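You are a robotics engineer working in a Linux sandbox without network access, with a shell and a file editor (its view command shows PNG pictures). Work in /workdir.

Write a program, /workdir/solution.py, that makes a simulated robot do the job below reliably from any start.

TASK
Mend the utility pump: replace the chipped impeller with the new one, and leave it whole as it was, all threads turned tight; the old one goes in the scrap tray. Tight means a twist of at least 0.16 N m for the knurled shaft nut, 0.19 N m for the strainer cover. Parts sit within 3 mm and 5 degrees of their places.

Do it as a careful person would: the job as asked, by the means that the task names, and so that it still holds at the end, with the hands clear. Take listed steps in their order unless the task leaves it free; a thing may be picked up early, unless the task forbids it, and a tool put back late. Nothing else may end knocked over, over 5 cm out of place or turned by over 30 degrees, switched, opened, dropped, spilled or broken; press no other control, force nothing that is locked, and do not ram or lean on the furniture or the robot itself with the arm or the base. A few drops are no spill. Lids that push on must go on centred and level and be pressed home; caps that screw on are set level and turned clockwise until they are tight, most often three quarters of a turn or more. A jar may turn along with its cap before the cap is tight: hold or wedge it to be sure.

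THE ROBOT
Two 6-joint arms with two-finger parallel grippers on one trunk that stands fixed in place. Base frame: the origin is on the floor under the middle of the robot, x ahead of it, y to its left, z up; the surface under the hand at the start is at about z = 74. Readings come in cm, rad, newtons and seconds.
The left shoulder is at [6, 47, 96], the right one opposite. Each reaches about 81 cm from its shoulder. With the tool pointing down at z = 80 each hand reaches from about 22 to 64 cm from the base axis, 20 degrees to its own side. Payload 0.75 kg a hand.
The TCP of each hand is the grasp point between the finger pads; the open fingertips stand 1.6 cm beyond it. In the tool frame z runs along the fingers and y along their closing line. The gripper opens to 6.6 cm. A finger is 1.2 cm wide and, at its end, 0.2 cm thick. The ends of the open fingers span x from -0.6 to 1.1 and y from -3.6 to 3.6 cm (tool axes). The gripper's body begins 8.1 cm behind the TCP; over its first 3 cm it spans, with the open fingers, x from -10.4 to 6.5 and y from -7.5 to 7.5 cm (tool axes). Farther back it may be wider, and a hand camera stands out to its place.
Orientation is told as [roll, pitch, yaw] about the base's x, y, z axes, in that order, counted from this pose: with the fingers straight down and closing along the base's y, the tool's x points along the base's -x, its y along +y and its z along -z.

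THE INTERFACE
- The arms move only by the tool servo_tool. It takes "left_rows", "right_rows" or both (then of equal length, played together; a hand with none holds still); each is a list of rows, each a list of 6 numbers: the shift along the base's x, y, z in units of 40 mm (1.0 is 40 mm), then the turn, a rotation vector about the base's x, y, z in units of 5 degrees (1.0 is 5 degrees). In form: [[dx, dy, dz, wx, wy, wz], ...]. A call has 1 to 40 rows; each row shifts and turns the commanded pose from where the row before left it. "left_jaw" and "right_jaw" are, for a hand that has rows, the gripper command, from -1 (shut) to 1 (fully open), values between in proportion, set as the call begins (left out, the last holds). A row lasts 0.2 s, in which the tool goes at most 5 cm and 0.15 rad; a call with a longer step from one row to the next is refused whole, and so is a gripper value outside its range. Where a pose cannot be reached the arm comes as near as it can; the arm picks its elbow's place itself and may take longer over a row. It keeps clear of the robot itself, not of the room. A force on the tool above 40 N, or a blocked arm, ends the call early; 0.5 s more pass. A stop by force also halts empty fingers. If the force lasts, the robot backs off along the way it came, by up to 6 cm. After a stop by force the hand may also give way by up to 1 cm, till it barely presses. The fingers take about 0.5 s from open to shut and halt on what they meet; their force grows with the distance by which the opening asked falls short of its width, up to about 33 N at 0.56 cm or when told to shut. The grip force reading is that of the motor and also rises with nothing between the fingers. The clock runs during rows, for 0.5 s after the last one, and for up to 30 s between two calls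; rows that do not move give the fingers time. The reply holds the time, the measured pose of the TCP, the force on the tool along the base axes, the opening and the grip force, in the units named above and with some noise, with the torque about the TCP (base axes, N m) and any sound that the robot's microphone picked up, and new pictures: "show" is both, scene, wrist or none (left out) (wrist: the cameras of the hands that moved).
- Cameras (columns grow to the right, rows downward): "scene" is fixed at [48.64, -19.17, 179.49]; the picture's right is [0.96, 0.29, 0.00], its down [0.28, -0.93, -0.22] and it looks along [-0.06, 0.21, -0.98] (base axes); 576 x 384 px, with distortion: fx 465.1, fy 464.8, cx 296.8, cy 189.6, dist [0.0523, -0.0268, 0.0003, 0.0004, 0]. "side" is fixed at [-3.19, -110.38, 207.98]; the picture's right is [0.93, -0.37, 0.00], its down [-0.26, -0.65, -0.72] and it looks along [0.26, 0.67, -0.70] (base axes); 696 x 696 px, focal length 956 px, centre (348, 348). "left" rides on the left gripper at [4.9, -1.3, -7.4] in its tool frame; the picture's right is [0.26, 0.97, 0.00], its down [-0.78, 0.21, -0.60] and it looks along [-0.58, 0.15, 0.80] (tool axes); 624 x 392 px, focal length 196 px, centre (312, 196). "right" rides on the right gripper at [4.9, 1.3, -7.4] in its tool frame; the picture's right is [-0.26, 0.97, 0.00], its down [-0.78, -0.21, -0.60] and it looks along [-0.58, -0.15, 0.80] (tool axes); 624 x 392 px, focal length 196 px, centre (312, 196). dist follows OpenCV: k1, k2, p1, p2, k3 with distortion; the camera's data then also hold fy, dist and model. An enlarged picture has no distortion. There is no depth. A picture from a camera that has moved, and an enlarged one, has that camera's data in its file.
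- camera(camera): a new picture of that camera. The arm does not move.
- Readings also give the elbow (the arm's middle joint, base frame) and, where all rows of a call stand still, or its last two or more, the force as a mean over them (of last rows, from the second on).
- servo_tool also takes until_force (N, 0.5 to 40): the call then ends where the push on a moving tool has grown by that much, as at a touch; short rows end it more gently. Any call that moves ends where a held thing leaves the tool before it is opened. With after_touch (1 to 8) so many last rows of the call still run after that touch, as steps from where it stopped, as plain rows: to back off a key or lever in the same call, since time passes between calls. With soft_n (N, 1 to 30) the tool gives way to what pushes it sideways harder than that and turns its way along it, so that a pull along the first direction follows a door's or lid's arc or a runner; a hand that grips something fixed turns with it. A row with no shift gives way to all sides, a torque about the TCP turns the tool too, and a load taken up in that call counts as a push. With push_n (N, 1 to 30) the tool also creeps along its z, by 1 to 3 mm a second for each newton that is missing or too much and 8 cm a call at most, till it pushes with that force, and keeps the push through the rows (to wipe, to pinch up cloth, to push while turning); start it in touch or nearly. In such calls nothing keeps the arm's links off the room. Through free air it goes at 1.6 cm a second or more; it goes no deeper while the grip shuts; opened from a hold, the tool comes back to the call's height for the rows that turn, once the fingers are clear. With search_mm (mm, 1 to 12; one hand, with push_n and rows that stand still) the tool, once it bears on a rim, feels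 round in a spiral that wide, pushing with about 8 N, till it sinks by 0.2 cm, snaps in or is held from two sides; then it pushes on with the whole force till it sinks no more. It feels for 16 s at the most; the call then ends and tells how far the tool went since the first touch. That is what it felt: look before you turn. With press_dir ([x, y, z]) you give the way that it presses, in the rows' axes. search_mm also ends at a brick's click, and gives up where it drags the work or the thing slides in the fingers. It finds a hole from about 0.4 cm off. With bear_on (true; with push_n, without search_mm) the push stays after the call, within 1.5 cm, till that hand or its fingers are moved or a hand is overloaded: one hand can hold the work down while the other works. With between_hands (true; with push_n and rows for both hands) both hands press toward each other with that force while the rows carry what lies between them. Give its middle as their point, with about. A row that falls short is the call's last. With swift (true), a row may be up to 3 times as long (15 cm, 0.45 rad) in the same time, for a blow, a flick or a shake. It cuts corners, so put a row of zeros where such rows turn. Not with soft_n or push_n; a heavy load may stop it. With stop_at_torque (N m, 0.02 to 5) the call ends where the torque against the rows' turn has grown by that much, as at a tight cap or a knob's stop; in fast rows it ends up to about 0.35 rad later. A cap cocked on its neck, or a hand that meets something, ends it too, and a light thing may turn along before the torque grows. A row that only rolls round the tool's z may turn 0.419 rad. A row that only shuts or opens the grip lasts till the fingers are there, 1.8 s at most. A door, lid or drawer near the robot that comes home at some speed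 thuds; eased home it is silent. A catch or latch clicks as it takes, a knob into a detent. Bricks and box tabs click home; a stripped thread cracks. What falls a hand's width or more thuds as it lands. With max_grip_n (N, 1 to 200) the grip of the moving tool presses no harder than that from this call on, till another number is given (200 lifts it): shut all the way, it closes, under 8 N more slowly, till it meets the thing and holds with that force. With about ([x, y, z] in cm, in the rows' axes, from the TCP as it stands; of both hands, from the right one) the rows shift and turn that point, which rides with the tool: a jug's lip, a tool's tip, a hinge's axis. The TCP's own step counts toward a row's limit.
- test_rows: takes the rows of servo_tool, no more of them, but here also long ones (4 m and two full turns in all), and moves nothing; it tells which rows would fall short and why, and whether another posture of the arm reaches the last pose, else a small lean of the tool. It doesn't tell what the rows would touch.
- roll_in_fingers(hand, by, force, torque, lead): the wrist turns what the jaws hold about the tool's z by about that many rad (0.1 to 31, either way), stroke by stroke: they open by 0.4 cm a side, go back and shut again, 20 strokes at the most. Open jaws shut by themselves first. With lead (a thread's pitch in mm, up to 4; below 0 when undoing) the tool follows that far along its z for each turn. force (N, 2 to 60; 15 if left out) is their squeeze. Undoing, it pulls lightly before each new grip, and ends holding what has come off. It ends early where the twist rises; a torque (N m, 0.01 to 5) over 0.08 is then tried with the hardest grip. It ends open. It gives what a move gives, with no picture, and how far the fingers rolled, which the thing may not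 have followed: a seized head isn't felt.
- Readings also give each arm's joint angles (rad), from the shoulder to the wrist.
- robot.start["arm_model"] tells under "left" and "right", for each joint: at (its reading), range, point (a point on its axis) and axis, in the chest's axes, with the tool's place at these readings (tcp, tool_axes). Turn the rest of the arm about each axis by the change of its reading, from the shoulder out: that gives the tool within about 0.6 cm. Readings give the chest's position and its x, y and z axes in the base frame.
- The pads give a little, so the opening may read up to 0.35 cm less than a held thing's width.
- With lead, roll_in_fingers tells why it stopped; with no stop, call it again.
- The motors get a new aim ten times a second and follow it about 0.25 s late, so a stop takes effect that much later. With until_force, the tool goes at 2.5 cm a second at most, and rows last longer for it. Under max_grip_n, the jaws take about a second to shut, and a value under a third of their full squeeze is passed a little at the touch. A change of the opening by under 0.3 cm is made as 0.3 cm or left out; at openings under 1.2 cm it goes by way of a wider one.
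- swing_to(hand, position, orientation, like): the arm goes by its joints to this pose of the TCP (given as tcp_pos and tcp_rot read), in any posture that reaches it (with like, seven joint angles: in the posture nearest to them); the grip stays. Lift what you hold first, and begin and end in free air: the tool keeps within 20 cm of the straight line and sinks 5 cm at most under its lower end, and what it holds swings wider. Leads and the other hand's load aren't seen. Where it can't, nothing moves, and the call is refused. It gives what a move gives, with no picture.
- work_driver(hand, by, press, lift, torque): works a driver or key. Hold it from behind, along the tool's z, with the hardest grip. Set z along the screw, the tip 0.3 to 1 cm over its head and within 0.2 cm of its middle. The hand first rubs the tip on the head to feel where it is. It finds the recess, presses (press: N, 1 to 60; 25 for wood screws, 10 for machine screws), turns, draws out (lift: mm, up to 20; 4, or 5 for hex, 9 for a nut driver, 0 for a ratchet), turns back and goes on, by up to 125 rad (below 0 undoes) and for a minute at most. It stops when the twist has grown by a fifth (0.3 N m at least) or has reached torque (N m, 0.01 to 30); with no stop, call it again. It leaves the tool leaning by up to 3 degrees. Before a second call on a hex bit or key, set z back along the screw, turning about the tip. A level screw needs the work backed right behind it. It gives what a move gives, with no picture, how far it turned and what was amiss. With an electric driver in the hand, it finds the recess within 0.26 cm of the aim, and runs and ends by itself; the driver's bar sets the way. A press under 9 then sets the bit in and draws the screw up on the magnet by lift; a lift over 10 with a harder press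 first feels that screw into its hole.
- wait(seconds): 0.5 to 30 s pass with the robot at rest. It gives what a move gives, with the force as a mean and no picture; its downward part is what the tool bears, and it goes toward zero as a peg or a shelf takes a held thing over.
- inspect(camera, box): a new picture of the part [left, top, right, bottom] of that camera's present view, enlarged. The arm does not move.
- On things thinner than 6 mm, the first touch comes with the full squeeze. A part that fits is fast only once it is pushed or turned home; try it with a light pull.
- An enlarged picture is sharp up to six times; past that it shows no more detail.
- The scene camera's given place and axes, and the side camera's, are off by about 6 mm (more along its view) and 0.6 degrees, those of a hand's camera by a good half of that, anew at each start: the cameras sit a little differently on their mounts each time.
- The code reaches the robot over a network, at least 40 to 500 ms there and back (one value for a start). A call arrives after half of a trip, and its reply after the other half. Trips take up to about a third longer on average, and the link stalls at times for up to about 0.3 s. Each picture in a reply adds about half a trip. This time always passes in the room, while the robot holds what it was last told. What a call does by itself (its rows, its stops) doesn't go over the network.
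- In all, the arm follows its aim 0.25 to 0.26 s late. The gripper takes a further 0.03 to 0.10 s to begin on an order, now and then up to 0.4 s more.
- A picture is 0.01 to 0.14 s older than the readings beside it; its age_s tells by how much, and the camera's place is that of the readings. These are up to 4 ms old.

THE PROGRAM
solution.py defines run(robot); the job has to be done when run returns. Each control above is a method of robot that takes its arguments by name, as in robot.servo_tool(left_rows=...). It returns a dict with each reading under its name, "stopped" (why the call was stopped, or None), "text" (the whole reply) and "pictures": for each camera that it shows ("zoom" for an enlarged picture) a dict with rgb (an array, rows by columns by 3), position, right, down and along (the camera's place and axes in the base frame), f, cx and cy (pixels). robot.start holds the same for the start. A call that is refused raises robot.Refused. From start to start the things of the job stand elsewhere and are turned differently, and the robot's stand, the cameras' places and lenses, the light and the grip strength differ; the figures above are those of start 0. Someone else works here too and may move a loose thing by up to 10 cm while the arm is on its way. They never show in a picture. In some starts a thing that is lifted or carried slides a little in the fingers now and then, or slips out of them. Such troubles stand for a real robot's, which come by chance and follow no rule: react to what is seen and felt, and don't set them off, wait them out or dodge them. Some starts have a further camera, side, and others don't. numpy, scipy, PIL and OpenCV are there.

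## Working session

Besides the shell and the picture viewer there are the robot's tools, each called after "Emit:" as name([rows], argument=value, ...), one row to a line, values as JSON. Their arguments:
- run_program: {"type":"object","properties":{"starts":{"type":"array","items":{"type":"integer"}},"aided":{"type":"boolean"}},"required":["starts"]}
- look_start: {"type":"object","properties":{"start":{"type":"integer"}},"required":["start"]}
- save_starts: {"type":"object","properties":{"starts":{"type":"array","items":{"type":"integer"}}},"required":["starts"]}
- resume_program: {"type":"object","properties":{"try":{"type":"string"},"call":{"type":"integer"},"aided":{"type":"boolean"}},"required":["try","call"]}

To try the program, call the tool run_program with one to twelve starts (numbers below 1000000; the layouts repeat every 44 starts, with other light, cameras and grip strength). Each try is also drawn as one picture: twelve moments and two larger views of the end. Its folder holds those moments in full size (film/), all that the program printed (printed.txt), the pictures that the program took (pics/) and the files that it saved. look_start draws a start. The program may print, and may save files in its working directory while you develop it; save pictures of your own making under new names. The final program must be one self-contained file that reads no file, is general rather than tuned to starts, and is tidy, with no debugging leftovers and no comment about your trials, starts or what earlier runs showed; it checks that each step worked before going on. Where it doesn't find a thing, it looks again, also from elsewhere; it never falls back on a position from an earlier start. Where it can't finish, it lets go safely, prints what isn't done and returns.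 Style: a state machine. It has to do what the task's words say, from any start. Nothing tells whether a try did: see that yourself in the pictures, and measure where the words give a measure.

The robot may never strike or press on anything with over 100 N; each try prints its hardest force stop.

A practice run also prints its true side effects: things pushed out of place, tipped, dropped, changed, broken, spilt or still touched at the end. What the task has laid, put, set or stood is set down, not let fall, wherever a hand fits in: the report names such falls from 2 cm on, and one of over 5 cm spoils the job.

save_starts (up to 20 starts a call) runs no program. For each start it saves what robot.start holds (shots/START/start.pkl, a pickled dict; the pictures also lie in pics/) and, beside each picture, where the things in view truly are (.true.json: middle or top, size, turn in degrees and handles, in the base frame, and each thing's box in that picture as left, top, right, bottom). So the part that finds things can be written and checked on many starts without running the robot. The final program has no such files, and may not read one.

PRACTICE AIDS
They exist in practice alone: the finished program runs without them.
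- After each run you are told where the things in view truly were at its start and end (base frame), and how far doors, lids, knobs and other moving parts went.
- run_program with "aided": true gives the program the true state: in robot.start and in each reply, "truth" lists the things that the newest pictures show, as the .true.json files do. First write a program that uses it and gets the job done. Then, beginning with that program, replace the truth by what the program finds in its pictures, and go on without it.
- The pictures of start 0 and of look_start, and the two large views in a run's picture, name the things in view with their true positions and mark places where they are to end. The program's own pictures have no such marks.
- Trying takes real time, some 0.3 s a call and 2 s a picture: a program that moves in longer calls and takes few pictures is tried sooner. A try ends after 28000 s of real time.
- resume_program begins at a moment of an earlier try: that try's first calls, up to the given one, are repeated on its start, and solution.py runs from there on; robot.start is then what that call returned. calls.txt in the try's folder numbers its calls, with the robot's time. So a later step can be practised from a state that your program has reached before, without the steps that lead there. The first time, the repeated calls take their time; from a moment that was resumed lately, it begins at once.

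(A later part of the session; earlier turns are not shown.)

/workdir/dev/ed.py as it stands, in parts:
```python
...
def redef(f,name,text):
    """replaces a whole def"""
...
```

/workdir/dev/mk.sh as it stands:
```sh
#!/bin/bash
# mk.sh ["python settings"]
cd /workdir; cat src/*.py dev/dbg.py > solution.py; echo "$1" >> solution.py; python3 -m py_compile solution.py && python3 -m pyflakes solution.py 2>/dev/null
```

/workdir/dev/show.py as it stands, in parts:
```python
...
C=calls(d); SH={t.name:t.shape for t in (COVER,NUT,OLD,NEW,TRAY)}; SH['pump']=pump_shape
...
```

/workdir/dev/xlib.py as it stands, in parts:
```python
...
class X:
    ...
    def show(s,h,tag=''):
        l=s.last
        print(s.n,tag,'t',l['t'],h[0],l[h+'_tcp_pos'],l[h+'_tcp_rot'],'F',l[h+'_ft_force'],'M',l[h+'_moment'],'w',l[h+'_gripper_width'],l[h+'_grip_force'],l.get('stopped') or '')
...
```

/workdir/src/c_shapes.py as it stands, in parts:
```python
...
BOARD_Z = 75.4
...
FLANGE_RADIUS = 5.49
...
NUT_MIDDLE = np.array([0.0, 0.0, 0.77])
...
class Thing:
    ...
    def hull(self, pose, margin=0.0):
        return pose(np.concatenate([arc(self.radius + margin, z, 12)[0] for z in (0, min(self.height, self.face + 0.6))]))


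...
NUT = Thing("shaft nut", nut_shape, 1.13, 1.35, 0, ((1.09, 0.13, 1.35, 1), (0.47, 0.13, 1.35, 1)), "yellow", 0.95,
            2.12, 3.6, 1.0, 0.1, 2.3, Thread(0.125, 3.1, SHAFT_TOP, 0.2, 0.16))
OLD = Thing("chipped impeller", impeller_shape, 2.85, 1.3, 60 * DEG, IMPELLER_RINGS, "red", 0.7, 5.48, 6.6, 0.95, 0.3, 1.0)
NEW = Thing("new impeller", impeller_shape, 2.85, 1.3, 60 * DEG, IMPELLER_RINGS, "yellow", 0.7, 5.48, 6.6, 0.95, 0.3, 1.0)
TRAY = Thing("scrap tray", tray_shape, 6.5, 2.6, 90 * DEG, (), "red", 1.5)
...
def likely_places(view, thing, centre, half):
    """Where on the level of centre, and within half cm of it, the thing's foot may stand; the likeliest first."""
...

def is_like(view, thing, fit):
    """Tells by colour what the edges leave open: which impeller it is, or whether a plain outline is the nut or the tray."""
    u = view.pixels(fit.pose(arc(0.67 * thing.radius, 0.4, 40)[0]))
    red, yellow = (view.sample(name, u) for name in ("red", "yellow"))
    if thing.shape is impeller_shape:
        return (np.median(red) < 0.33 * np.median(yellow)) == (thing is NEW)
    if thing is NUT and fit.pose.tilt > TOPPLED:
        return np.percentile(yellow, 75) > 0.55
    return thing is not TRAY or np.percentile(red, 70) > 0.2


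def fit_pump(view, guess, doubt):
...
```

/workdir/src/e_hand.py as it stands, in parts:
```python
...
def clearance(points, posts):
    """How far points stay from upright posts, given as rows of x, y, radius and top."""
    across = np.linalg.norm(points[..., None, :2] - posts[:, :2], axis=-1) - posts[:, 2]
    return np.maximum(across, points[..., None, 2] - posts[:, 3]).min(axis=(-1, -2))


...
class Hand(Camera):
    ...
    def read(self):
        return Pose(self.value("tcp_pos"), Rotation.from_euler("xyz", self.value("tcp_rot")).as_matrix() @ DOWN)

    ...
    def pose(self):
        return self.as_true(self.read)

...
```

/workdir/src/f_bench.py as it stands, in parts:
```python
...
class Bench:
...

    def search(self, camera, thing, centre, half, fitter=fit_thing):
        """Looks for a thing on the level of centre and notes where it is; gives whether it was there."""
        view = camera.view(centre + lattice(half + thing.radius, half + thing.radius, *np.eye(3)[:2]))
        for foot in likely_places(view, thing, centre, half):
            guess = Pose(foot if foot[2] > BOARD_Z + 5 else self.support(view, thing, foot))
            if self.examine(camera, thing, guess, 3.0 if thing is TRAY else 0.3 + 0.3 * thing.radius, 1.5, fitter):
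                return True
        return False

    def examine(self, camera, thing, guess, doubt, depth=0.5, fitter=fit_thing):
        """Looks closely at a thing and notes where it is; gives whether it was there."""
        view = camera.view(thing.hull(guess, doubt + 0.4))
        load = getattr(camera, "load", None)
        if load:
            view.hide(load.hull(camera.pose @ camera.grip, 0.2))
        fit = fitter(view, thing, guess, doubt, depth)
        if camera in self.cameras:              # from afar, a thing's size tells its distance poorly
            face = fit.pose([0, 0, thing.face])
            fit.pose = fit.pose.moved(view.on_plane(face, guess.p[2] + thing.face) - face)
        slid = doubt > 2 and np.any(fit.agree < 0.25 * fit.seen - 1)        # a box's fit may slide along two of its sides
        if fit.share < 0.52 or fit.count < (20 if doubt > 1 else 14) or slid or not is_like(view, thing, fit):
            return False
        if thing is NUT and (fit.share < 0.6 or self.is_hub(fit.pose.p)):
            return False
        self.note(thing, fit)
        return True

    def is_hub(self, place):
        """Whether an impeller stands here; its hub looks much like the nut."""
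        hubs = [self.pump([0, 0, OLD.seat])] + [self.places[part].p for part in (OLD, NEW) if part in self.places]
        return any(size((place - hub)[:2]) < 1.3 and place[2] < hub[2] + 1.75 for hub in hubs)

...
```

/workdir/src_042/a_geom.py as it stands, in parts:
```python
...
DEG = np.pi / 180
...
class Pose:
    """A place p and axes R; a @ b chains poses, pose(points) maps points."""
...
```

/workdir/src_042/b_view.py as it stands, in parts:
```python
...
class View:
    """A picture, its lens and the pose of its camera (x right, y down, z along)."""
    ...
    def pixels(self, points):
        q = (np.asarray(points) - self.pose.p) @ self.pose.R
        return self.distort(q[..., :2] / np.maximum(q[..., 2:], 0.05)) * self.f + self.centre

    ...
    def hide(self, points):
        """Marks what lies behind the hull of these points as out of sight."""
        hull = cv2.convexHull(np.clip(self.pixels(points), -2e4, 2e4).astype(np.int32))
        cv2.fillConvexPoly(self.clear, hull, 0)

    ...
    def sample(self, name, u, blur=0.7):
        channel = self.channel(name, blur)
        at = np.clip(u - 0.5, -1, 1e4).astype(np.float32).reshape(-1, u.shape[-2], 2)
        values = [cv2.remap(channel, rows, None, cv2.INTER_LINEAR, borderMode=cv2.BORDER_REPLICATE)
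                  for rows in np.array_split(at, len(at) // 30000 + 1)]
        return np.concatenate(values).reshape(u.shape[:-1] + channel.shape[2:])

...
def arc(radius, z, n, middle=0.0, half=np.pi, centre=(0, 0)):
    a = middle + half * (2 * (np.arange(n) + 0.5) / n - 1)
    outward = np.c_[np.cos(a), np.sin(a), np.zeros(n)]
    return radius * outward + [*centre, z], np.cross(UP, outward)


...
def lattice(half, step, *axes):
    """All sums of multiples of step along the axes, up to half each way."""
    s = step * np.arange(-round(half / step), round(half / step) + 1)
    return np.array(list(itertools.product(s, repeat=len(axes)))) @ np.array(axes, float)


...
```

```bash
cd /workdir; grep -v "sh0\.[0-4]" runs/045_start55/trace.txt | sed -n 1,75p | cut -c1-200
```

```text
142 t0 STATE park nut real 299
143 t270    go [1]  l [ 50.91  12.97 103.35] y-38 [-4.3 -4.5] F[-15.  10.  -7.] Mz0.14 w6.55 
144 t270     fit_board [36  9  9 34] d[ 0.12  0.27 -0.09] [ 0.1 -0.2  0.3] err[0.3 0.5 0.1]
146 t270     fit_thing shaft nut [49.68 13.61 88.46] y0 t1.4 [44 12  3 14] sh0.63 | 
160 t270     fit_tilted shaft nut [49.83 13.44 88.26] y3 t11.7 [39 12  3 20] sh0.64 | 
161 t270     fit_tilted shaft nut [47.63 15.4  88.24] y1 t87.0 [ 6 32  8 13] sh0.55 | 
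162 t270     fit_tilted shaft nut [47.   14.02 91.87] y1 t86.3 [24 10 11 12] sh0.53 | 
163 t270     fit_tilted shaft nut [49.75 16.28 89.89] y-4 t90.7 [20 17 16  4] sh0.53 | 
164 t270     fit_tilted shaft nut [50.34 12.05 91.12] y5 t85.4 [31  9 10  8] sh0.54 | 
167 t270     fit_tilted shaft nut [53.01 11.71 72.89] y-3 t85.1 [20 16 18 18] sh0.67 | 
172 t270     fit_tilted shaft nut [54.79 10.23 73.26] y7 t93.6 [ 1 36 17 10] sh0.59 | 
173 t301    go [1]  l [ 50.    15.07 102.9 ] y53 [ 0.8 -0.2] F[ 5. -4.  2.] Mz-0.13 w6.55 
174 t301     fit_board [33 22 27  0] d[-0.22 -0.04  0.21] [ 0.   0.4 -0.1] err[0.3 0.7 0.1]
176 t301     fit_thing shaft nut [49.7  13.65 88.38] y0 t1.5 [45 13  3 11] sh0.62 | [30.5, 12.9, 75.1] [73.7, 76.5] y137.0 t90
189 t301     fit_tilted shaft nut [49.82 13.8  88.33] y-1 t10.7 [47 13  1 20] sh0.70 | [30.5, 12.9, 75.1] [73.7, 76.5] y137.0 t90
191 t301     fit_tilted shaft nut [49.78 16.41 87.22] y-4 t90.8 [ 6 25 16 13] sh0.56 | [30.5, 12.9, 75.1] [73.7, 76.5] y137.0 t90
196 t301     fit_tilted shaft nut [50.32 15.44 73.19] y4 t95.0 [20 22 18 18] sh0.72 | [30.5, 12.9, 75.1] [73.7, 76.5] y137.0 t90
199 t301     fit_tilted shaft nut [52.37 13.28 80.09] y5 t96.8 [ 1 36 17 13] sh0.62 | [30.5, 12.9, 75.1] [73.7, 76.5] y137.0 t90
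202 t331    go [1]  l [ 30.31  46.96 105.06] y-0 [-0.8  0. ] F[ 7. -1.  4.] Mz0.15 w6.55 
245 t331     fit_tilted shaft nut [52.62 16.25 75.6 ] y-1 t23.4 [26 12 18 20] sh0.66 | [30.5, 12.9, 75.1] [73.7, 76.5] y137.0 t90
246 t355    go [1]  l [55.37 19.63 91.29] y-123 [-18.5  15.7] F[-18.   7.  -2.] Mz0.19 w6.55 
247 t355     fit_board [18  0 14 25] d[-0.17  0.11 -0.15] [-0.1  0.2 -0.5] err[0.4 0.6 0.2]
258 t355     fit_thing shaft nut [49.79 13.74 88.27] y0 t0.2 [44 10  8  4] sh0.57 | [30.5, 12.9, 75.1] [73.7, 76.5] y137.0 t90
259 t355     fit_thing shaft nut [50.09 14.32 88.59] y-0 t1.2 [36 10 18  3] sh0.58 | [30.5, 12.9, 75.1] [73.7, 76.5] y137.0 t90
264 t355     fit_tilted shaft nut [54.88 17.77 77.21] y4 t93.9 [28 19  0  8] sh0.51 | [30.5, 12.9, 75.1] [73.7, 76.5] y137.0 t90
265 t355     fit_tilted shaft nut [56.16 15.13 74.73] y-10 t90.3 [23 25 12 18] sh0.72 | [30.5, 12.9, 75.1] [73.7, 76.5] y137.0 t90
267 t355     fit_tilted shaft nut [51.7   3.14 75.36] y1 t90.1 [32 20  8  4] sh0.59 | [30.5, 12.9, 75.1] [73.7, 76.5] y137.0 t90
268 t355     fit_tilted shaft nut [54.97  2.94 75.18] y2 t92.5 [32 18  7  0] sh0.53 | [30.5, 12.9, 75.1] [73.7, 76.5] y137.0 t90
270 t355     fit_tilted shaft nut [53.02 17.18 88.39] y3 t30.3 [36  8  7  6] sh0.53 | [30.5, 12.9, 75.1] [73.7, 76.5] y137.0 t90
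271 t355     fit_tilted shaft nut [51.04 17.42 87.7 ] y-1 t32.9 [36 23  2  3] sh0.59 | [30.5, 12.9, 75.1] [73.7, 76.5] y137.0 t90
273 t355     fit_tilted shaft nut [50.11 14.38 88.61] y1 t1.1 [40 12 20  2] sh0.64 | [30.5, 12.9, 75.1] [73.7, 76.5] y137.0 t90
274 t355     fit_tilted shaft nut [47.91 11.05 89.78] y2 t30.7 [27 24  4  8] sh0.58 | [30.5, 12.9, 75.1] [73.7, 76.5] y137.0 t90
275 t355     fit_tilted shaft nut [48.16 12.7  89.06] y-2 t88.6 [19 17 12 10] sh0.54 | [30.5, 12.9, 75.1] [73.7, 76.5] y137.0 t90
275 t355 SETBACK the shaft nut can't be seen from close by
275 t355 STATE park nut real 472
276 t382    go [1]  l [55.27 19.37 91.17] y-123 [-18.5  15.9] F[-16.   6.  -1.] Mz0.17 w6.55 
277 t382     fit_board [19  0 14 22] d[-0.01  0.01 -0.01] [-0.1  0.2  0. ] err[0.4 0.6 0.2]
290 t382     fit_thing shaft nut [49.54 13.43 88.19] y-0 t0.5 [41 10 16  5] sh0.62 | [30.5, 12.9, 75.1] [73.7, 76.5] y137.0 t90
295 t382     fit_tilted shaft nut [56.05 15.15 74.92] y-12 t84.4 [28 26  7 10] sh0.66 | [30.5, 12.9, 75.1] [73.7, 76.5] y137.0 t90
297 t382     fit_tilted shaft nut [57.01  4.16 76.89] y5 t88.2 [27 25  0  8] sh0.56 | [30.5, 12.9, 75.1] [73.7, 76.5] y137.0 t90
300 t382     fit_tilted shaft nut [52.62 16.13 87.72] y1 t31.8 [36 19  6  4] sh0.60 | [30.5, 12.9, 75.1] [73.7, 76.5] y137.0 t90
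301 t403    go [1]  l [54.95 19.15 94.91] y-125 [-19.4  15.7] F[ 2. -1. -4.] Mz-0.04 w3.57 
302 t404    go [1]  l [54.99 19.12 96.05] y-125 [-19.5  15.4] F[-5.  2. -5.] Mz-0.02 w3.57 
303 t410    go [1]  l [51.88 15.44 96.72] y25 [ 18.5 -25.8] F[ 9. -7.  2.] Mz-0.04 w3.57 
304 t412    go [1]  l [51.86 15.4  95.32] y26 [ 18.1 -26.3] F[ 2. -1.  3.] Mz-0.06 w3.57 
304 t412    level [0]  l [51.86 15.4  95.32] y26 [ 18.1 -26.3] F[ 2. -1.  3.] Mz-0.06 w3.57 
306 t412     fit_tilted shaft nut [53.17 15.93 89.08] y6 t126.1 [35  8  6 10] sh0.55 | [30.5, 12.9, 75.1] [73.7, 76.5] y137.0 t90
306 t412 SETBACK the shaft nut isn't where it was
306 t412 STATE park nut real 512
307 t417    go [1]  l [ 30.05  46.63 104.93] y-0 [-1.  -0.2] F[ 5. -1.  1.] Mz0.06 w3.57 
308 t417     find_board [47.73 13.65 75.4 ] y-1 t0.0 [48 50 50 50] sh0.99
309 t420    go [1]  l [ 37.6   33.81 101.94] y-0 [-0.5  0.4] F[-7.  3. -2.] Mz-0.13 w3.57 
310 t420     find_mount [ 4.76 -1.38 -7.7 ]
311 t420     fit_board [15 50 39 22] d[-0.  -0.   0.1] [ 0.5 -0.3  0.2] err[0.2 0.5 0.1]
312 t423    go [1]  l [ 30.1   46.67 104.78] y-0 [-0.9 -0.1] F[ 7. -1.  3.] Mz0.12 w3.57 
313 t427    go [1]  r [ 37.52  -6.38 101.2 ] y0 [-0.1 -0.1] F[-11. -15.  -6.] Mz0.11 w6.61 
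314 t427     find_mount [ 5.05  1.19 -7.72]
315 t427     fit_board [17 11 40 50] d[ 0.04  0.02 -0.31] [-0.7 -0.7 -0. ] err[0.2 0.9 0.1]
316 t431    go [1]  r [ 30.   -46.82 104.32] y0 [1.1 0.1] F[6. 2. 3.] Mz-0.06 w6.61 
317 t435    go [1]  l [ 47.5   13.02 100.54] y25 [ 18.3 -26.3] F[-8. 11. -3.] Mz-0.19 w6.55 
318 t435     fit_board [17 31  7  0] d[ 0.7  -0.3   0.13] [-0.6 -0.9  0.6] err[0.5 0.4 0.3]
320 t435     fit_thing shaft nut [49.51 13.61 88.49] y-2 t0.3 [44 11  6  6] sh0.58 | [30.5, 12.9, 75.1] [73.7, 76.5] y137.0 t90
334 t435     fit_tilted shaft nut [49.32 13.58 88.71] y-3 t0.5 [41 10  4  7] sh0.53 | [30.5, 12.9, 75.1] [73.7, 76.5] y137.0 t90
335 t435     fit_tilted shaft nut [49.74 12.87 88.08] y-3 t92.8 [13 28  3 18] sh0.57 | [30.5, 12.9, 75.1] [73.7, 76.5] y137.0 t90
336 t435     fit_tilted shaft nut [47.2  15.08 89.02] y0 t92.7 [21 11 18  8] sh0.54 | [30.5, 12.9, 75.1] [73.7, 76.5] y137.0 t90
340 t435     fit_tilted shaft nut [56.34 19.09 76.76] y0 t88.8 [20 10 12 13] sh0.51 | [30.5, 12.9, 75.1] [73.7, 76.5] y137.0 t90
344 t462    go [1]  l [ 52.92  17.43 101.75] y58 [-0.4 -2.9] F[-13.   8.  -5.] Mz-0.12 w6.55 
345 t462     fit_board [30 25 26  0] d[-0.53  0.3  -0.06] [ 0.4  0.8 -0.2] err[0.4 0.5 0.1]
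347 t462     fit_thing shaft nut [49.69 13.72 88.35] y-0 t1.9 [48 16  1 20] sh0.73 | [30.5, 12.9, 75.1] [73.7, 76.5] y137.0 t90
361 t462     fit_tilted shaft nut [49.64 13.74 88.35] y-0 t2.4 [48 17  3 20] sh0.76 | [30.5, 12.9, 75.1] [73.7, 76.5] y137.0 t90
365 t462     fit_tilted shaft nut [54.6  15.7  88.87] y11 t77.2 [ 5 36  0 17] sh0.54 | [30.5, 12.9, 75.1] [73.7, 76.5] y137.0 t90
368 t462     fit_tilted shaft nut [48.02 15.25 73.9 ] y-4 t83.7 [21 11 18 18] sh0.63 | [30.5, 12.9, 75.1] [73.7, 76.5] y137.0 t90
373 t462     fit_tilted shaft nut [46.32 16.36 76.58] y8 t89.9 [ 3 36 15 10] sh0.59 | [30.5, 12.9, 75.1] [73.7, 76.5] y137.0 t90
374 t493    go [1]  l [ 30.15  46.65 104.71] y-0 [-0.8 -0.1] F[ 6. -2.  2.] Mz0.15 w6.55 
416 t493     fit_tilted shaft nut [52.43 16.26 75.95] y-2 t26.1 [25 11 19 20] sh0.65 | [30.5, 12.9, 75.1] [73.7, 76.5] y137.0 t90
```

```bash
cd /workdir; python3 dev/show.py 045_start55 245 265 300 167 196 271; grep -n "" runs/045_start55/calls.txt | sed -n 203,246p | cut -c1-120 | awk 'NR%1==0' | head -50
```

```text
203:203 330.9 s inspect
204:204 331.2 s inspect
205:205 331.6 s inspect
206:206 332.0 s inspect
207:207 332.4 s inspect
208:208 332.8 s inspect
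209:209 333.2 s inspect
210:210 333.6 s inspect
211:211 334.1 s inspect
212:212 334.5 s inspect
213:213 334.9 s inspect
214:214 335.2 s inspect
215:215 335.6 s inspect
216:216 336.0 s inspect
217:217 336.4 s camera
218:218 337.3 s inspect
219:219 337.6 s inspect
220:220 338.0 s inspect
221:221 338.4 s inspect
222:222 338.8 s inspect
223:223 339.2 s inspect
224:224 339.6 s inspect
225:225 340.0 s inspect
226:226 340.4 s inspect
227:227 340.7 s inspect
228:228 341.1 s inspect
229:229 341.5 s inspect
230:230 341.9 s inspect
231:231 342.4 s inspect
232:232 342.7 s inspect
233:233 343.1 s inspect
234:234 343.5 s inspect
235:235 343.9 s inspect
236:236 344.3 s inspect
237:237 344.7 s camera
238:238 345.6 s inspect
239:239 346.0 s inspect
240:240 346.4 s inspect
241:241 346.8 s inspect
242:242 347.2 s inspect
243:243 347.6 s inspect
244:244 348.0 s inspect
245:245 348.3 s inspect
246:246 354.6 s servo_tool
```

View /workdir/m.png

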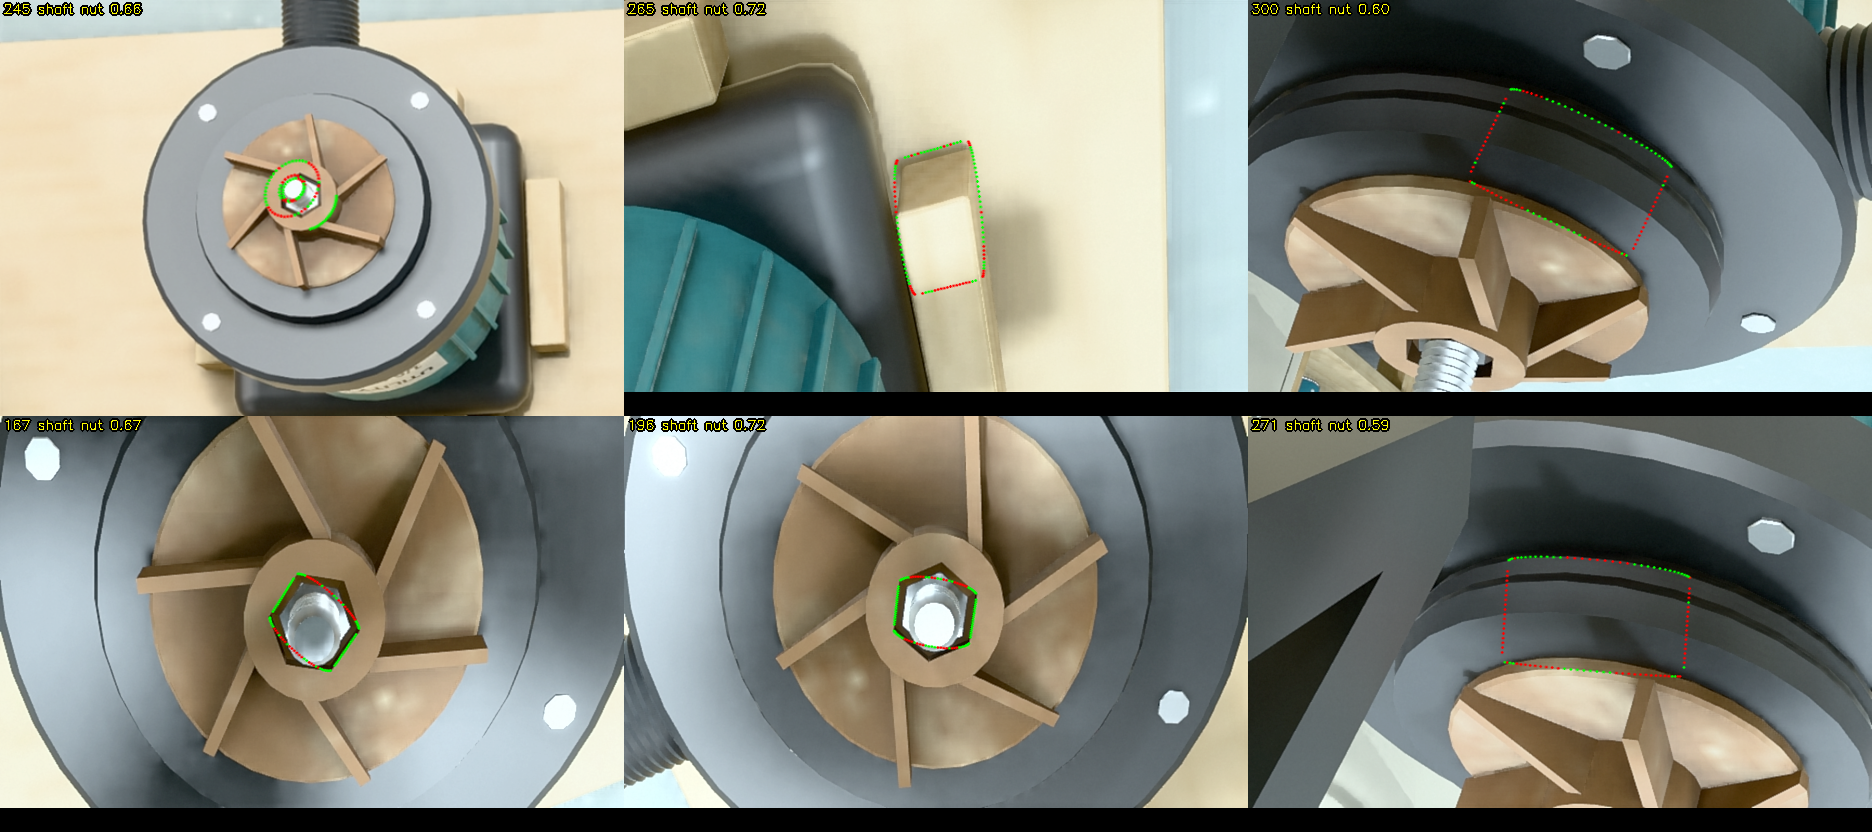

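```bash
cd /workdir; cat > /tmp/e4.py <<'EOF'
import sys; sys.path.insert(0,'dev'); from ed import *
redef('s','is_like','''
def is_like(view, thing, fit):
    """Tells apart things of like shape: the two impellers, the tray from the board's corner, the nut from much else."""
    u = view.pixels(fit.pose(arc(0.67 * thing.radius, 0.4, 40)[0]))
    red, yellow = (view.sample(name, u) for name in ("red", "yellow"))
    if thing is NUT:        # lying level, its top may mirror the light
        return fit.share > 0.6 if fit.pose.tilt < 8 * DEG else fit.share > 0.68 and np.percentile(yellow, 75) > 0.58
    if thing.shape is impeller_shape:
        return (np.median(red) < 0.33 * np.median(yellow)) == (thing is NEW)
    return thing is not TRAY or np.percentile(red, 70) > 0.2
''')
sub('b','''    def search(self, camera, thing, centre, half, fitter=fit_thing):
        """Looks for a thing on the level of centre and notes where it is; gives whether it was there."""
        view = camera.view(centre + lattice(half + thing.radius, half + thing.radius, *np.eye(3)[:2]))
''','''    def look(self, camera, points):
        """A picture that holds these points, with what hides them marked: a load, and the pump if they lie below it."""
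        view = camera.view(points)
        if camera in self.hands and camera.load:
            view.hide(camera.load.hull(camera.pose @ camera.grip, 0.2))
        if points[:, 2].min() < BOARD_Z + 5:
            view.hide(self.pump(np.r_[arc(FLANGE_RADIUS, 0, 16)[0], arc(4.0, -8, 16)[0], arc(OLD.radius, 2.5, 16)[0]]))
        return view

    def search(self, camera, thing, centre, half, fitter=fit_thing):
        """Looks for a thing on the level of centre and notes where it is; gives whether it was there."""
        view = self.look(camera, centre + lattice(half + thing.radius, half + thing.radius, *np.eye(3)[:2]))
''')
sub('b','''        view = camera.view(thing.hull(guess, doubt + 0.4))
        load = getattr(camera, "load", None)
        if load:
            view.hide(load.hull(camera.pose @ camera.grip, 0.2))
''','''        view = self.look(camera, thing.hull(guess, doubt + 0.4))
''')
sub('b','''        if thing is NUT and (fit.share < 0.6 or self.is_hub(fit.pose.p)):''','''        if thing is NUT and self.is_impeller(fit.pose(NUT_MIDDLE)):''')
redef('b','is_hub','''
    def is_impeller(self, place):
        """Whether an impeller fills this place; its hub looks much like the nut."""
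        feet = [self.pump([0, 0, OLD.seat])] + [self.places[part].p for part in (OLD, NEW) if part in self.places]
        posts = [(x, y, radius, z + top) for x, y, z in feet for radius, top in ((1.3, 2.5), (OLD.radius, 1.5))]
        return clearance(place[None], np.array(posts)) < 0
''')
EOF
python3 /tmp/e4.py; sh dev/mk.sh "RESUME=('038_start55',142); STOP_AT='fetch cover'; VERBOSE=True"; python3 dev/show.py 045_start55 217 237 202 2>&1 | tail -1; python3 - <<'EOF'
import sys; sys.argv=['x','045_start55']; __name__='x'
exec(open('/workdir/dev/show.py').read())
for n in range(203,246):
    e,f=C[n]; v=View(load(f),Pose(*e['vpose']))
    if not e.get('fits'):
        print(n,e['side'],e['k'].get('box'),[p.round(1) for p in likely_places(v,NUT,np.array([49.,13,75.4]),30)])
    else: print('   ',n,e['fits'][0][1].round(1),round(e['fits'][0][3],2))
EOF
```

```text
KeyError: 202
203 scene [106, 110, 324, 255] [array([52.3, 16.3, 75.4]), array([47.2, 10.7, 75.4]), array([48.4, 12.2, 75.4]), array([32.1, 11.5, 75.4]), array([58.3, 17.9, 75.4]), array([42.1,  1.1, 75.4])]
    204 [52.4 16.4 75.4] 0.33
    205 [47.3 10.5 75.8] 0.33
    206 [47.2  8.3 75.6] 0.3
    207 [58.4 17.2 75.8] 0.19
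    208 [42.2  1.4 75.5] 0.37
    209 [44.6 10.5 75.4] 0.31
210 scene [5, 47, 429, 330] [array([24. ,  3.5, 75.4]), array([52.6, 16.2, 75.4]), array([31.2, 11.9, 75.4]), array([31.7, 11.7, 75.4]), array([73.3, 20.5, 75.4]), array([58.3, 17.7, 75.4])]
    211 [23.8  3.8 73.9] 0.36
    212 [52.4 16.3 75.3] 0.35
    213 [31.8 11.7 74.2] 0.3
    214 [31.9 11.9 74.4] 0.31
    215 [74.6 20.6 74.4] 0.44
    216 [58.4 17.3 75.6] 0.21
217 scene None [array([24. ,  3.6, 75.4]), array([52.7, 16.6, 75.4]), array([31.8, 11.5, 75.4]), array([73.3, 20.3, 75.4]), array([58.3, 17.5, 75.4])]
    218 [23.9  3.8 73.9] 0.42
    219 [52.5 16.3 75.6] 0.32
    220 [31.9 12.  74.2] 0.31
    221 [ 72.2 -31.6  74. ] 0.26
    222 [ 73.  -21.9  74. ] 0.34
223 side [259, 204, 556, 500] [array([41.3,  3.1, 75.4]), array([32.8, 11. , 75.4]), array([75. , -0.6, 75.4]), array([32.3, 11.7, 75.4]), array([31.1, 12.9, 75.4]), array([43.3,  2.9, 75.4])]
    224 [41.2  3.2 75.4] 0.3
    225 [41.4  0.5 76. ] 0.29
    226 [43.3 27.2 75.4] 0.41
    227 [42.8  2.4 75.5] 0.27
    228 [41.4 27.2 75.1] 0.25
    229 [45.8 18.  74.9] 0.14
230 side [111, 99, 684, 671] [array([41.3,  3.2, 75.4]), array([32.8, 11. , 75.4]), array([74.9, -7.2, 75.4]), array([32.3, 11.7, 75.4]), array([77.7, 21.3, 75.4]), array([77.5, 25.7, 75.4])]
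    231 [41.3  3.1 75.5] 0.33
    232 [31.3 12.7 74.8] 0.28
    233 [74.4 -6.3 74.5] 0.34
    234 [31.3 13.2 74.4] 0.34
    235 [77.2 22.5 74.1] 0.31
    236 [77.1 26.4 73.7] 0.28
237 side None [array([41.3,  3.2, 75.4]), array([32.8, 11. , 75.4]), array([43.3,  3.6, 75.4]), array([77.7, 21.1, 75.4]), array([32.3, 11.7, 75.4]), array([77.7, 25.5, 75.4])]
    238 [41.3  3.2 75.5] 0.3
    239 [31.4 12.6 74.8] 0.29
    240 [ 25.8 -34.8  74. ] 0.34
    241 [77.2 22.6 74.1] 0.33
    242 [31.2 13.2 74.2] 0.33
    243 [77.1 26.4 73.8] 0.33
244 scene [106, 110, 324, 255] [array([52.3, 16.3, 75.4]), array([47.2, 10.7, 75.4]), array([48.4, 12.2, 75.4]), array([32.1, 11.5, 75.4]), array([58.3, 17.9, 75.4]), array([42.1,  1.1, 75.4])]
    245 [52.6 16.2 75.6] 0.66
```

Emit:
resume_program(try="038_start55", call=142, aided=true)

```text
start 55: the program ran to its end; ended at 931 s after 438 calls; force stops 0; side effects: none; picture: runs/046_start55/film.png
truly, at the start (base frame, cm): new impeller middle [41.0, 2.5, 76.9], turned -90.0 degrees; strainer cover middle [48.5, 15.0, 90.3], turned -90.0 degrees; scrap tray inside top [66.1, -24.7, 74.4], turned -95.0 degrees; utility pump middle [50.0, 15.0, 83.0], turned -90.0 degrees; pump repair board middle [46.5, 15.0, 75.5], turned -90.0 degrees
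truly, at the end (base frame, cm): new impeller middle [48.3, 15.1, 88.9], turned -29.0 degrees; knurled shaft nut middle [48.4, 15.1, 90.1], turned -64.0 degrees; strainer cover middle [44.5, 35.2, 78.5], turned -162.0 degrees; chipped impeller middle [66.2, -24.9, 75.1], turned 138.0 degrees; scrap tray inside top [65.8, -24.8, 74.4], turned -95.0 degrees; utility pump middle [49.9, 15.1, 83.0], turned -90.0 degrees; pump repair board middle [46.5, 15.0, 75.5], turned -90.0 degrees; leaflet middle [78.7, 8.8, 87.3], turned -78.0 degrees
[142 t0 r1] park nut
[289 t417 r201] pull old
[306 t449 r237] pass old on
[326 t478 r270] fetch old
[352 t514 r303] scrap old
[375 t554 r353] check tray
[381 t562 r360] fetch new
[405 t593 r385] slip new on
[435 t632 r442] press new home
[445 t648 r479] fetch nut
[464 t670 r498] start nut
[497 t722 r572] tighten nut
[580 t931 r841] fetch cover
```

```bash
cd /workdir; grep -v "sh0\.[0-5]" runs/046_start55/trace.txt | sed -n 1,50p | cut -c1-220; grep -n "tighten nut" -A8 runs/046_start55/trace.txt | cut -c1-200
```

```text
142 t0 STATE park nut real 1
143 t270    go [1]  l [ 50.91  12.97 103.35] y-38 [-4.3 -4.5] F[-15.  10.  -7.] Mz0.14 w6.55 
144 t270     fit_board [36  9  9 34] d[ 0.12  0.27 -0.09] [ 0.2 -0.2  0.3] err[0.3 0.5 0.1]
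146 t270     fit_thing shaft nut [49.68 13.61 88.46] y0 t1.4 [44 13  3 13] sh0.63 | [30.5, 12.9, 75.1] [73.7, 76.5] y137.0 t90
160 t270     fit_tilted shaft nut [49.9  13.58 88.29] y-0 t12.4 [42 12  3 18] sh0.65 | [30.5, 12.9, 75.1] [73.7, 76.5] y137.0 t90
173 t305    go [1]  l [ 50.02  14.98 103.04] y53 [ 0.7 -0.5] F[ 8. -6.  3.] Mz-0.17 w6.55 
174 t305     fit_board [33 23 27  0] d[-0.21 -0.04  0.21] [ 0.   0.4 -0.1] err[0.3 0.7 0.1]
176 t305     fit_thing shaft nut [49.69 13.63 88.4 ] y0 t1.4 [46 13  1 10] sh0.60 | [30.5, 12.9, 75.1] [73.7, 76.5] y137.0 t90
188 t305     fit_tilted shaft nut [49.85 13.77 88.42] y-1 t12.0 [45 15  2 20] sh0.71 | [30.5, 12.9, 75.1] [73.7, 76.5] y137.0 t90
197 t330    go [1]  l [ 30.33  47.08 105.07] y-0 [-0.8  0.1] F[ 7. -0.  3.] Mz0.15 w6.55 
239 t330     fit_tilted shaft nut [48.04  7.25 75.63] y-11 t83.5 [34 36 18  0] sh0.81 | [30.5, 12.9, 75.1] [73.7, 76.5] y137.0 t90
240 t330     fit_tilted shaft nut [53.3  10.14 76.12] y7 t92.3 [ 5 31 14  2] sh0.67 | [30.5, 12.9, 75.1] [73.7, 76.5] y137.0 t90
242 t330     fit_tilted shaft nut [57.46 17.97 76.64] y-12 t75.6 [ 2 36  0  8] sh0.63 | [30.5, 12.9, 75.1] [73.7, 76.5] y137.0 t90
243 t330     fit_tilted shaft nut [44.66 10.69 76.59] y9 t99.1 [35 21 11  1] sh0.63 | [30.5, 12.9, 75.1] [73.7, 76.5] y137.0 t90
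245 t330     fit_tilted shaft nut [ 23.69 -10.31  74.84] y11 t90.9 [36 12 11  9] sh0.63 | [30.5, 12.9, 75.1] [73.7, 76.5] y137.0 t90
247 t330     fit_tilted shaft nut [32.33 12.49 74.62] y-7 t90.8 [30 25 18 16] sh0.82 | [30.5, 12.9, 75.1] [73.7, 76.5] y137.0 t90
248 t368    go [1]  l [37.75 17.72 91.62] y-133 [-26.7  28.3] F[-8.  4.  0.] Mz0.04 w6.55 
249 t368     fit_board [ 0  0 27 33] d[-0.34 -0.18 -0.07] [-0.1  0.2 -1.2] err[0.7 0.4 0.3]
259 t368     fit_tilted shaft nut [31.09 11.05 74.99] y12 t90.2 [41 23 21 20] sh0.91 | [30.5, 12.9, 75.1] [73.7, 76.5] y137.0 t90
260 t377    go [1]  l [32.23 12.13 92.08] y-134 [-26.2  28.8] F[ 9. -6. -2.] Mz-0.23 w3.57 
261 t378    go [1]  l [32.19 12.13 81.38] y-134 [-26.9  27.7] F[2. 1. 4.] Mz-0.01 w3.57 
262 t379    level [1]  l [32.16 12.14 81.11] y-134 [-26.9  27.3] F[2. 0. 2.] Mz-0.06 w3.57 
263 t379     fit_thing shaft nut [31.19 10.82 75.04] y12 t90.3 [46 23 23 20] sh0.97 | [30.5, 12.9, 75.1] [73.7, 76.5] y137.0 t90
263 t379    level [0]  l [32.16 12.14 81.11] y-134 [-26.9  27.3] F[2. 0. 2.] Mz-0.06 w3.57 
267 t386    settle [4] True l [32.12 11.77 77.87] y-134 [-26.8  27.2] F[-6.  5.  3.] Mz0.09 w3.57 
268 t386     fit_thing shaft nut [31.21 10.85 75.09] y12 t90.6 [44 20 21 20] sh0.91 | [30.5, 12.9, 75.1] [73.7, 76.5] y137.0 t90
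268 t386    level [0]  l [32.12 11.77 77.87] y-134 [-26.8  27.2] F[-6.  5.  3.] Mz0.09 w3.57 
271 t390    settle [3] True l [32.06 11.77 76.09] y-134 [-26.8  27.4] F[-5.  4.  4.] Mz-0.05 w3.57 
272 t392    grab [1] True l [32.14 11.69 76.08] y-134 [-26.9  27.3] F[-3.  2.  3.] Mz-0.01 w2.17 | [30.6, 12.9, 75.1] [73.7, 76.5] y137.0 t90
273 t394    free_spot [0] ([39.88 27.73 75.4 ], 0.45)  
274 t395    go [1]  l [31.73 11.91 85.53] y-135 [-25.1  30.3] F[-0. -1. -7.] Mz0.05 w2.17 | [30.0, 13.0, 84.6] [83.2, 86.0] y131.0 t91
275 t399    go [1]  l [39.69 27.04 89.6 ] y-120 [ 35.5 -18.1] F[-1.  2.  2.] Mz-0.13 w2.17 | [38.4, 29.4, 88.6] [87.7, 89.5] y-139.0 t13
276 t399     fit_board [22 44 25  0] d[ 0.81 -0.51  0.68] [-0.6 -1.7  0.5] err[0.3 0.3 0.1]
277 t401    go [1]  l [39.76 27.07 81.1 ] y-120 [ 35.7 -18.2] F[ 0. -0.  3.] Mz0.07 w2.17 | [38.7, 29.0, 80.4] [79.6, 81.3] y-138.0 t12
278 t401     fit_thing shaft nut [40.13 27.67 79.68] y29 t11.9 [38 24 15 15] sh0.86 | [38.7, 29.0, 80.4] [79.6, 81.3] y-138.0 t12
279 t402    level [1]  l [39.8  27.11 80.95] y-122 [ 35.7 -20. ] F[ 2. -1.  2.] Mz0.09 w2.17 | [38.8, 29.1, 80.3] [79.4, 81.2] y-140.0 t12
288 t414    lower [9] 0.05 l [39.47 27.12 76.85] y-123 [ 36.2 -20.1] F[-6.  4.  9.] Mz-0.01 w2.17 | [38.4, 29.1, 76.2] [75.4, 77.1] y-140.0 t11
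289 t417    let_go [1]  l [39.58 26.99 80.67] y-123 [ 36.3 -20. ] F[ 3. -4. -7.] Mz0.01 w3.57 
289 t417 STATE pull old real 201
290 t419    go [1]  l [39.75 26.95 95.35] y-124 [ 37.1 -17.7] F[-1. -0. -5.] Mz-0.04 w6.58 
291 t424    go [1]  l [50.11 13.31 95.66] y-38 [-0.1  0.8] F[-14.  11.  -4.] Mz-0.14 w6.58 
292 t425    go [1]  l [50.2  13.23 93.84] y-38 [-0.4  0.5] F[ 4. -2.  3.] Mz-0.14 w6.58 
293 t425     fit_board [30 13 14 17] d[-0.39  0.58 -0.33] [0.8 0.8 0.5] err[0.2 0.6 0.1]
294 t426    level [1]  l [50.15 13.16 94.  ] y-37 [-0.3  0.6] F[-12.  10.  -3.] Mz-0.12 w6.58 
295 t426     fit_thing chipped impeller [49.74 13.68 88.21] y-0 t0.2 [ 1 14  2 14 14  1 53 29 25] sh0.75 | [48.5, 15.0, 88.9] [88.2, 89.5] y-90.0 t0
295 t426     fit_pump [49.68 13.7  87.28] y-0 t0.1 [84 31] sh0.92 [0.01 0.01 0.01]
296 t428    roll [1]  l [50.31 13.19 94.11] y-32 [0.1 0.3] F[-13.  10.  -3.] Mz-0.12 w6.58 
297 t428     fit_thing chipped impeller [49.73 13.67 88.22] y-0 t0.1 [ 0 14  1  7 14  2 53 27 24] sh0.70 | [48.5, 15.0, 88.9] [88.2, 89.5] y-90.0 t0
297 t428     fit_pump [49.67 13.69 87.29] y-0 t0.1 [85 29] sh0.91 [0.01 0.01 0.01]
297 t428    level [0]  l [50.31 13.19 94.11] y-32 [0.1 0.3] F[-13.  10.  -3.] Mz-0.12 w6.58 
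292:497 t722 STATE tighten nut real 572
293-498 t723    go [1]  l [49.44 13.99 95.67] y119 [2.4 1.1] F[-8.  6. -3.] Mz-0.06 w3.6 
294-499 t723     fit_board [16  7 43  0] d[-0.02  0.03  0.01] [0. 0. 0.] err[0.3 0.9 0.2]
295-501 t726    level [2]  l [49.45 13.54 95.25] y119 [0.4 0.1] F[ 15. -12.   2.] Mz-0.14 w3.6 
296-502 t726     fit_thing shaft nut [49.75 13.7  90.07] y-1 t0.4 [41 15 18 15] sh0.77 | [48.4, 15.1, 90.8] [90.2, 91.4] y-13.0 t0
297-502 t726     fit_pump [49.76 13.67 87.2 ] y-1 t0.1 [71 29] sh0.89 [0.01 0.01 0.02]
298-503 t726     fit_thing shaft nut [49.74 13.69 90.08] y-0 t0.5 [41 13 19 18] sh0.78 | [48.4, 15.1, 90.8] [90.2, 91.4] y-13.0 t0
299-503 t726     fit_pump [49.76 13.67 87.2 ] y-1 t0.1 [72 30] sh0.90 [0.01 0.01 0.01]
300-503 t726    level [0]  l [49.45 13.54 95.25] y119 [0.4 0.1] F[ 15. -12.   2.] Mz-0.14 w3.6 
```

```bash
cd /workdir; sh dev/mk.sh "RESUME=('038_start55',142); STOP_AT='fetch cover'; VERBOSE=True; _gr=Bench.grasps; Bench.grasps=lambda s,h,p,pose,lean: [g for g in _gr(s,h,p,pose,lean) if pose.tilt<TOPPLED or g[0].R[1,2]>0]"
```

```text
(no output)
```

Emit:
resume_program(try="038_start55", call=142, aided=true)

```text
start 55: the program ran to its end; ended at 976 s after 528 calls; force stops 0; side effects: pump nut is still touched; picture: runs/047_start55/film.png
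truly, at the start (base frame, cm): new impeller middle [41.0, 2.5, 76.9], turned -90.0 degrees; strainer cover middle [48.5, 15.0, 90.3], turned -90.0 degrees; scrap tray inside top [66.1, -24.7, 74.4], turned -95.0 degrees; utility pump middle [50.0, 15.0, 83.0], turned -90.0 degrees; pump repair board middle [46.5, 15.0, 75.5], turned -90.0 degrees
truly, at the end (base frame, cm): new impeller middle [48.5, 15.0, 88.9], turned -30.0 degrees; knurled shaft nut middle [48.4, 15.1, 94.0], turned 61.0 degrees; strainer cover middle [44.6, 35.2, 78.5], turned -162.0 degrees; chipped impeller middle [66.2, -25.0, 75.1], turned 138.0 degrees; scrap tray inside top [65.7, -25.0, 74.4], turned -95.0 degrees; utility pump middle [50.0, 15.0, 83.0], turned -90.0 degrees; pump repair board middle [46.5, 15.0, 75.5], turned -90.0 degrees; leaflet middle [78.7, 8.8, 87.3], turned -78.0 degrees
[142 t0 r1] park nut
[295 t416 r200] pull old
[313 t449 r240] pass old on
[332 t477 r275] fetch old
fetch old: the fingers didn't get the chipped impeller.
[353 t510 r304] pass old on
[359 t513 r309] fetch old
[383 t542 r334] scrap old
[405 t578 r383] check tray
[412 t587 r390] fetch new
[434 t616 r416] slip new on
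[462 t652 r467] press new home
[476 t678 r524] fetch nut
[501 t707 r545] start nut
start nut: the shaft nut hasn't caught its thread.
[530 t751 r620] fetch nut
[531 t751 r620] start nut
start nut: the shaft nut hasn't caught its thread.
[560 t800 r705] fetch nut
[561 t800 r706] start nut
start nut: the left hand can't get its bearings.
[575 t819 r732] fetch nut
[576 t819 r733] start nut
start nut: the shaft nut hasn't caught its thread.
[602 t862 r807] fetch nut
[603 t862 r808] start nut
start nut: the shaft nut hasn't caught its thread.
[640 t927 r918] fetch nut
[641 t927 r919] start nut
start nut: the shaft nut hasn't caught its thread.
```

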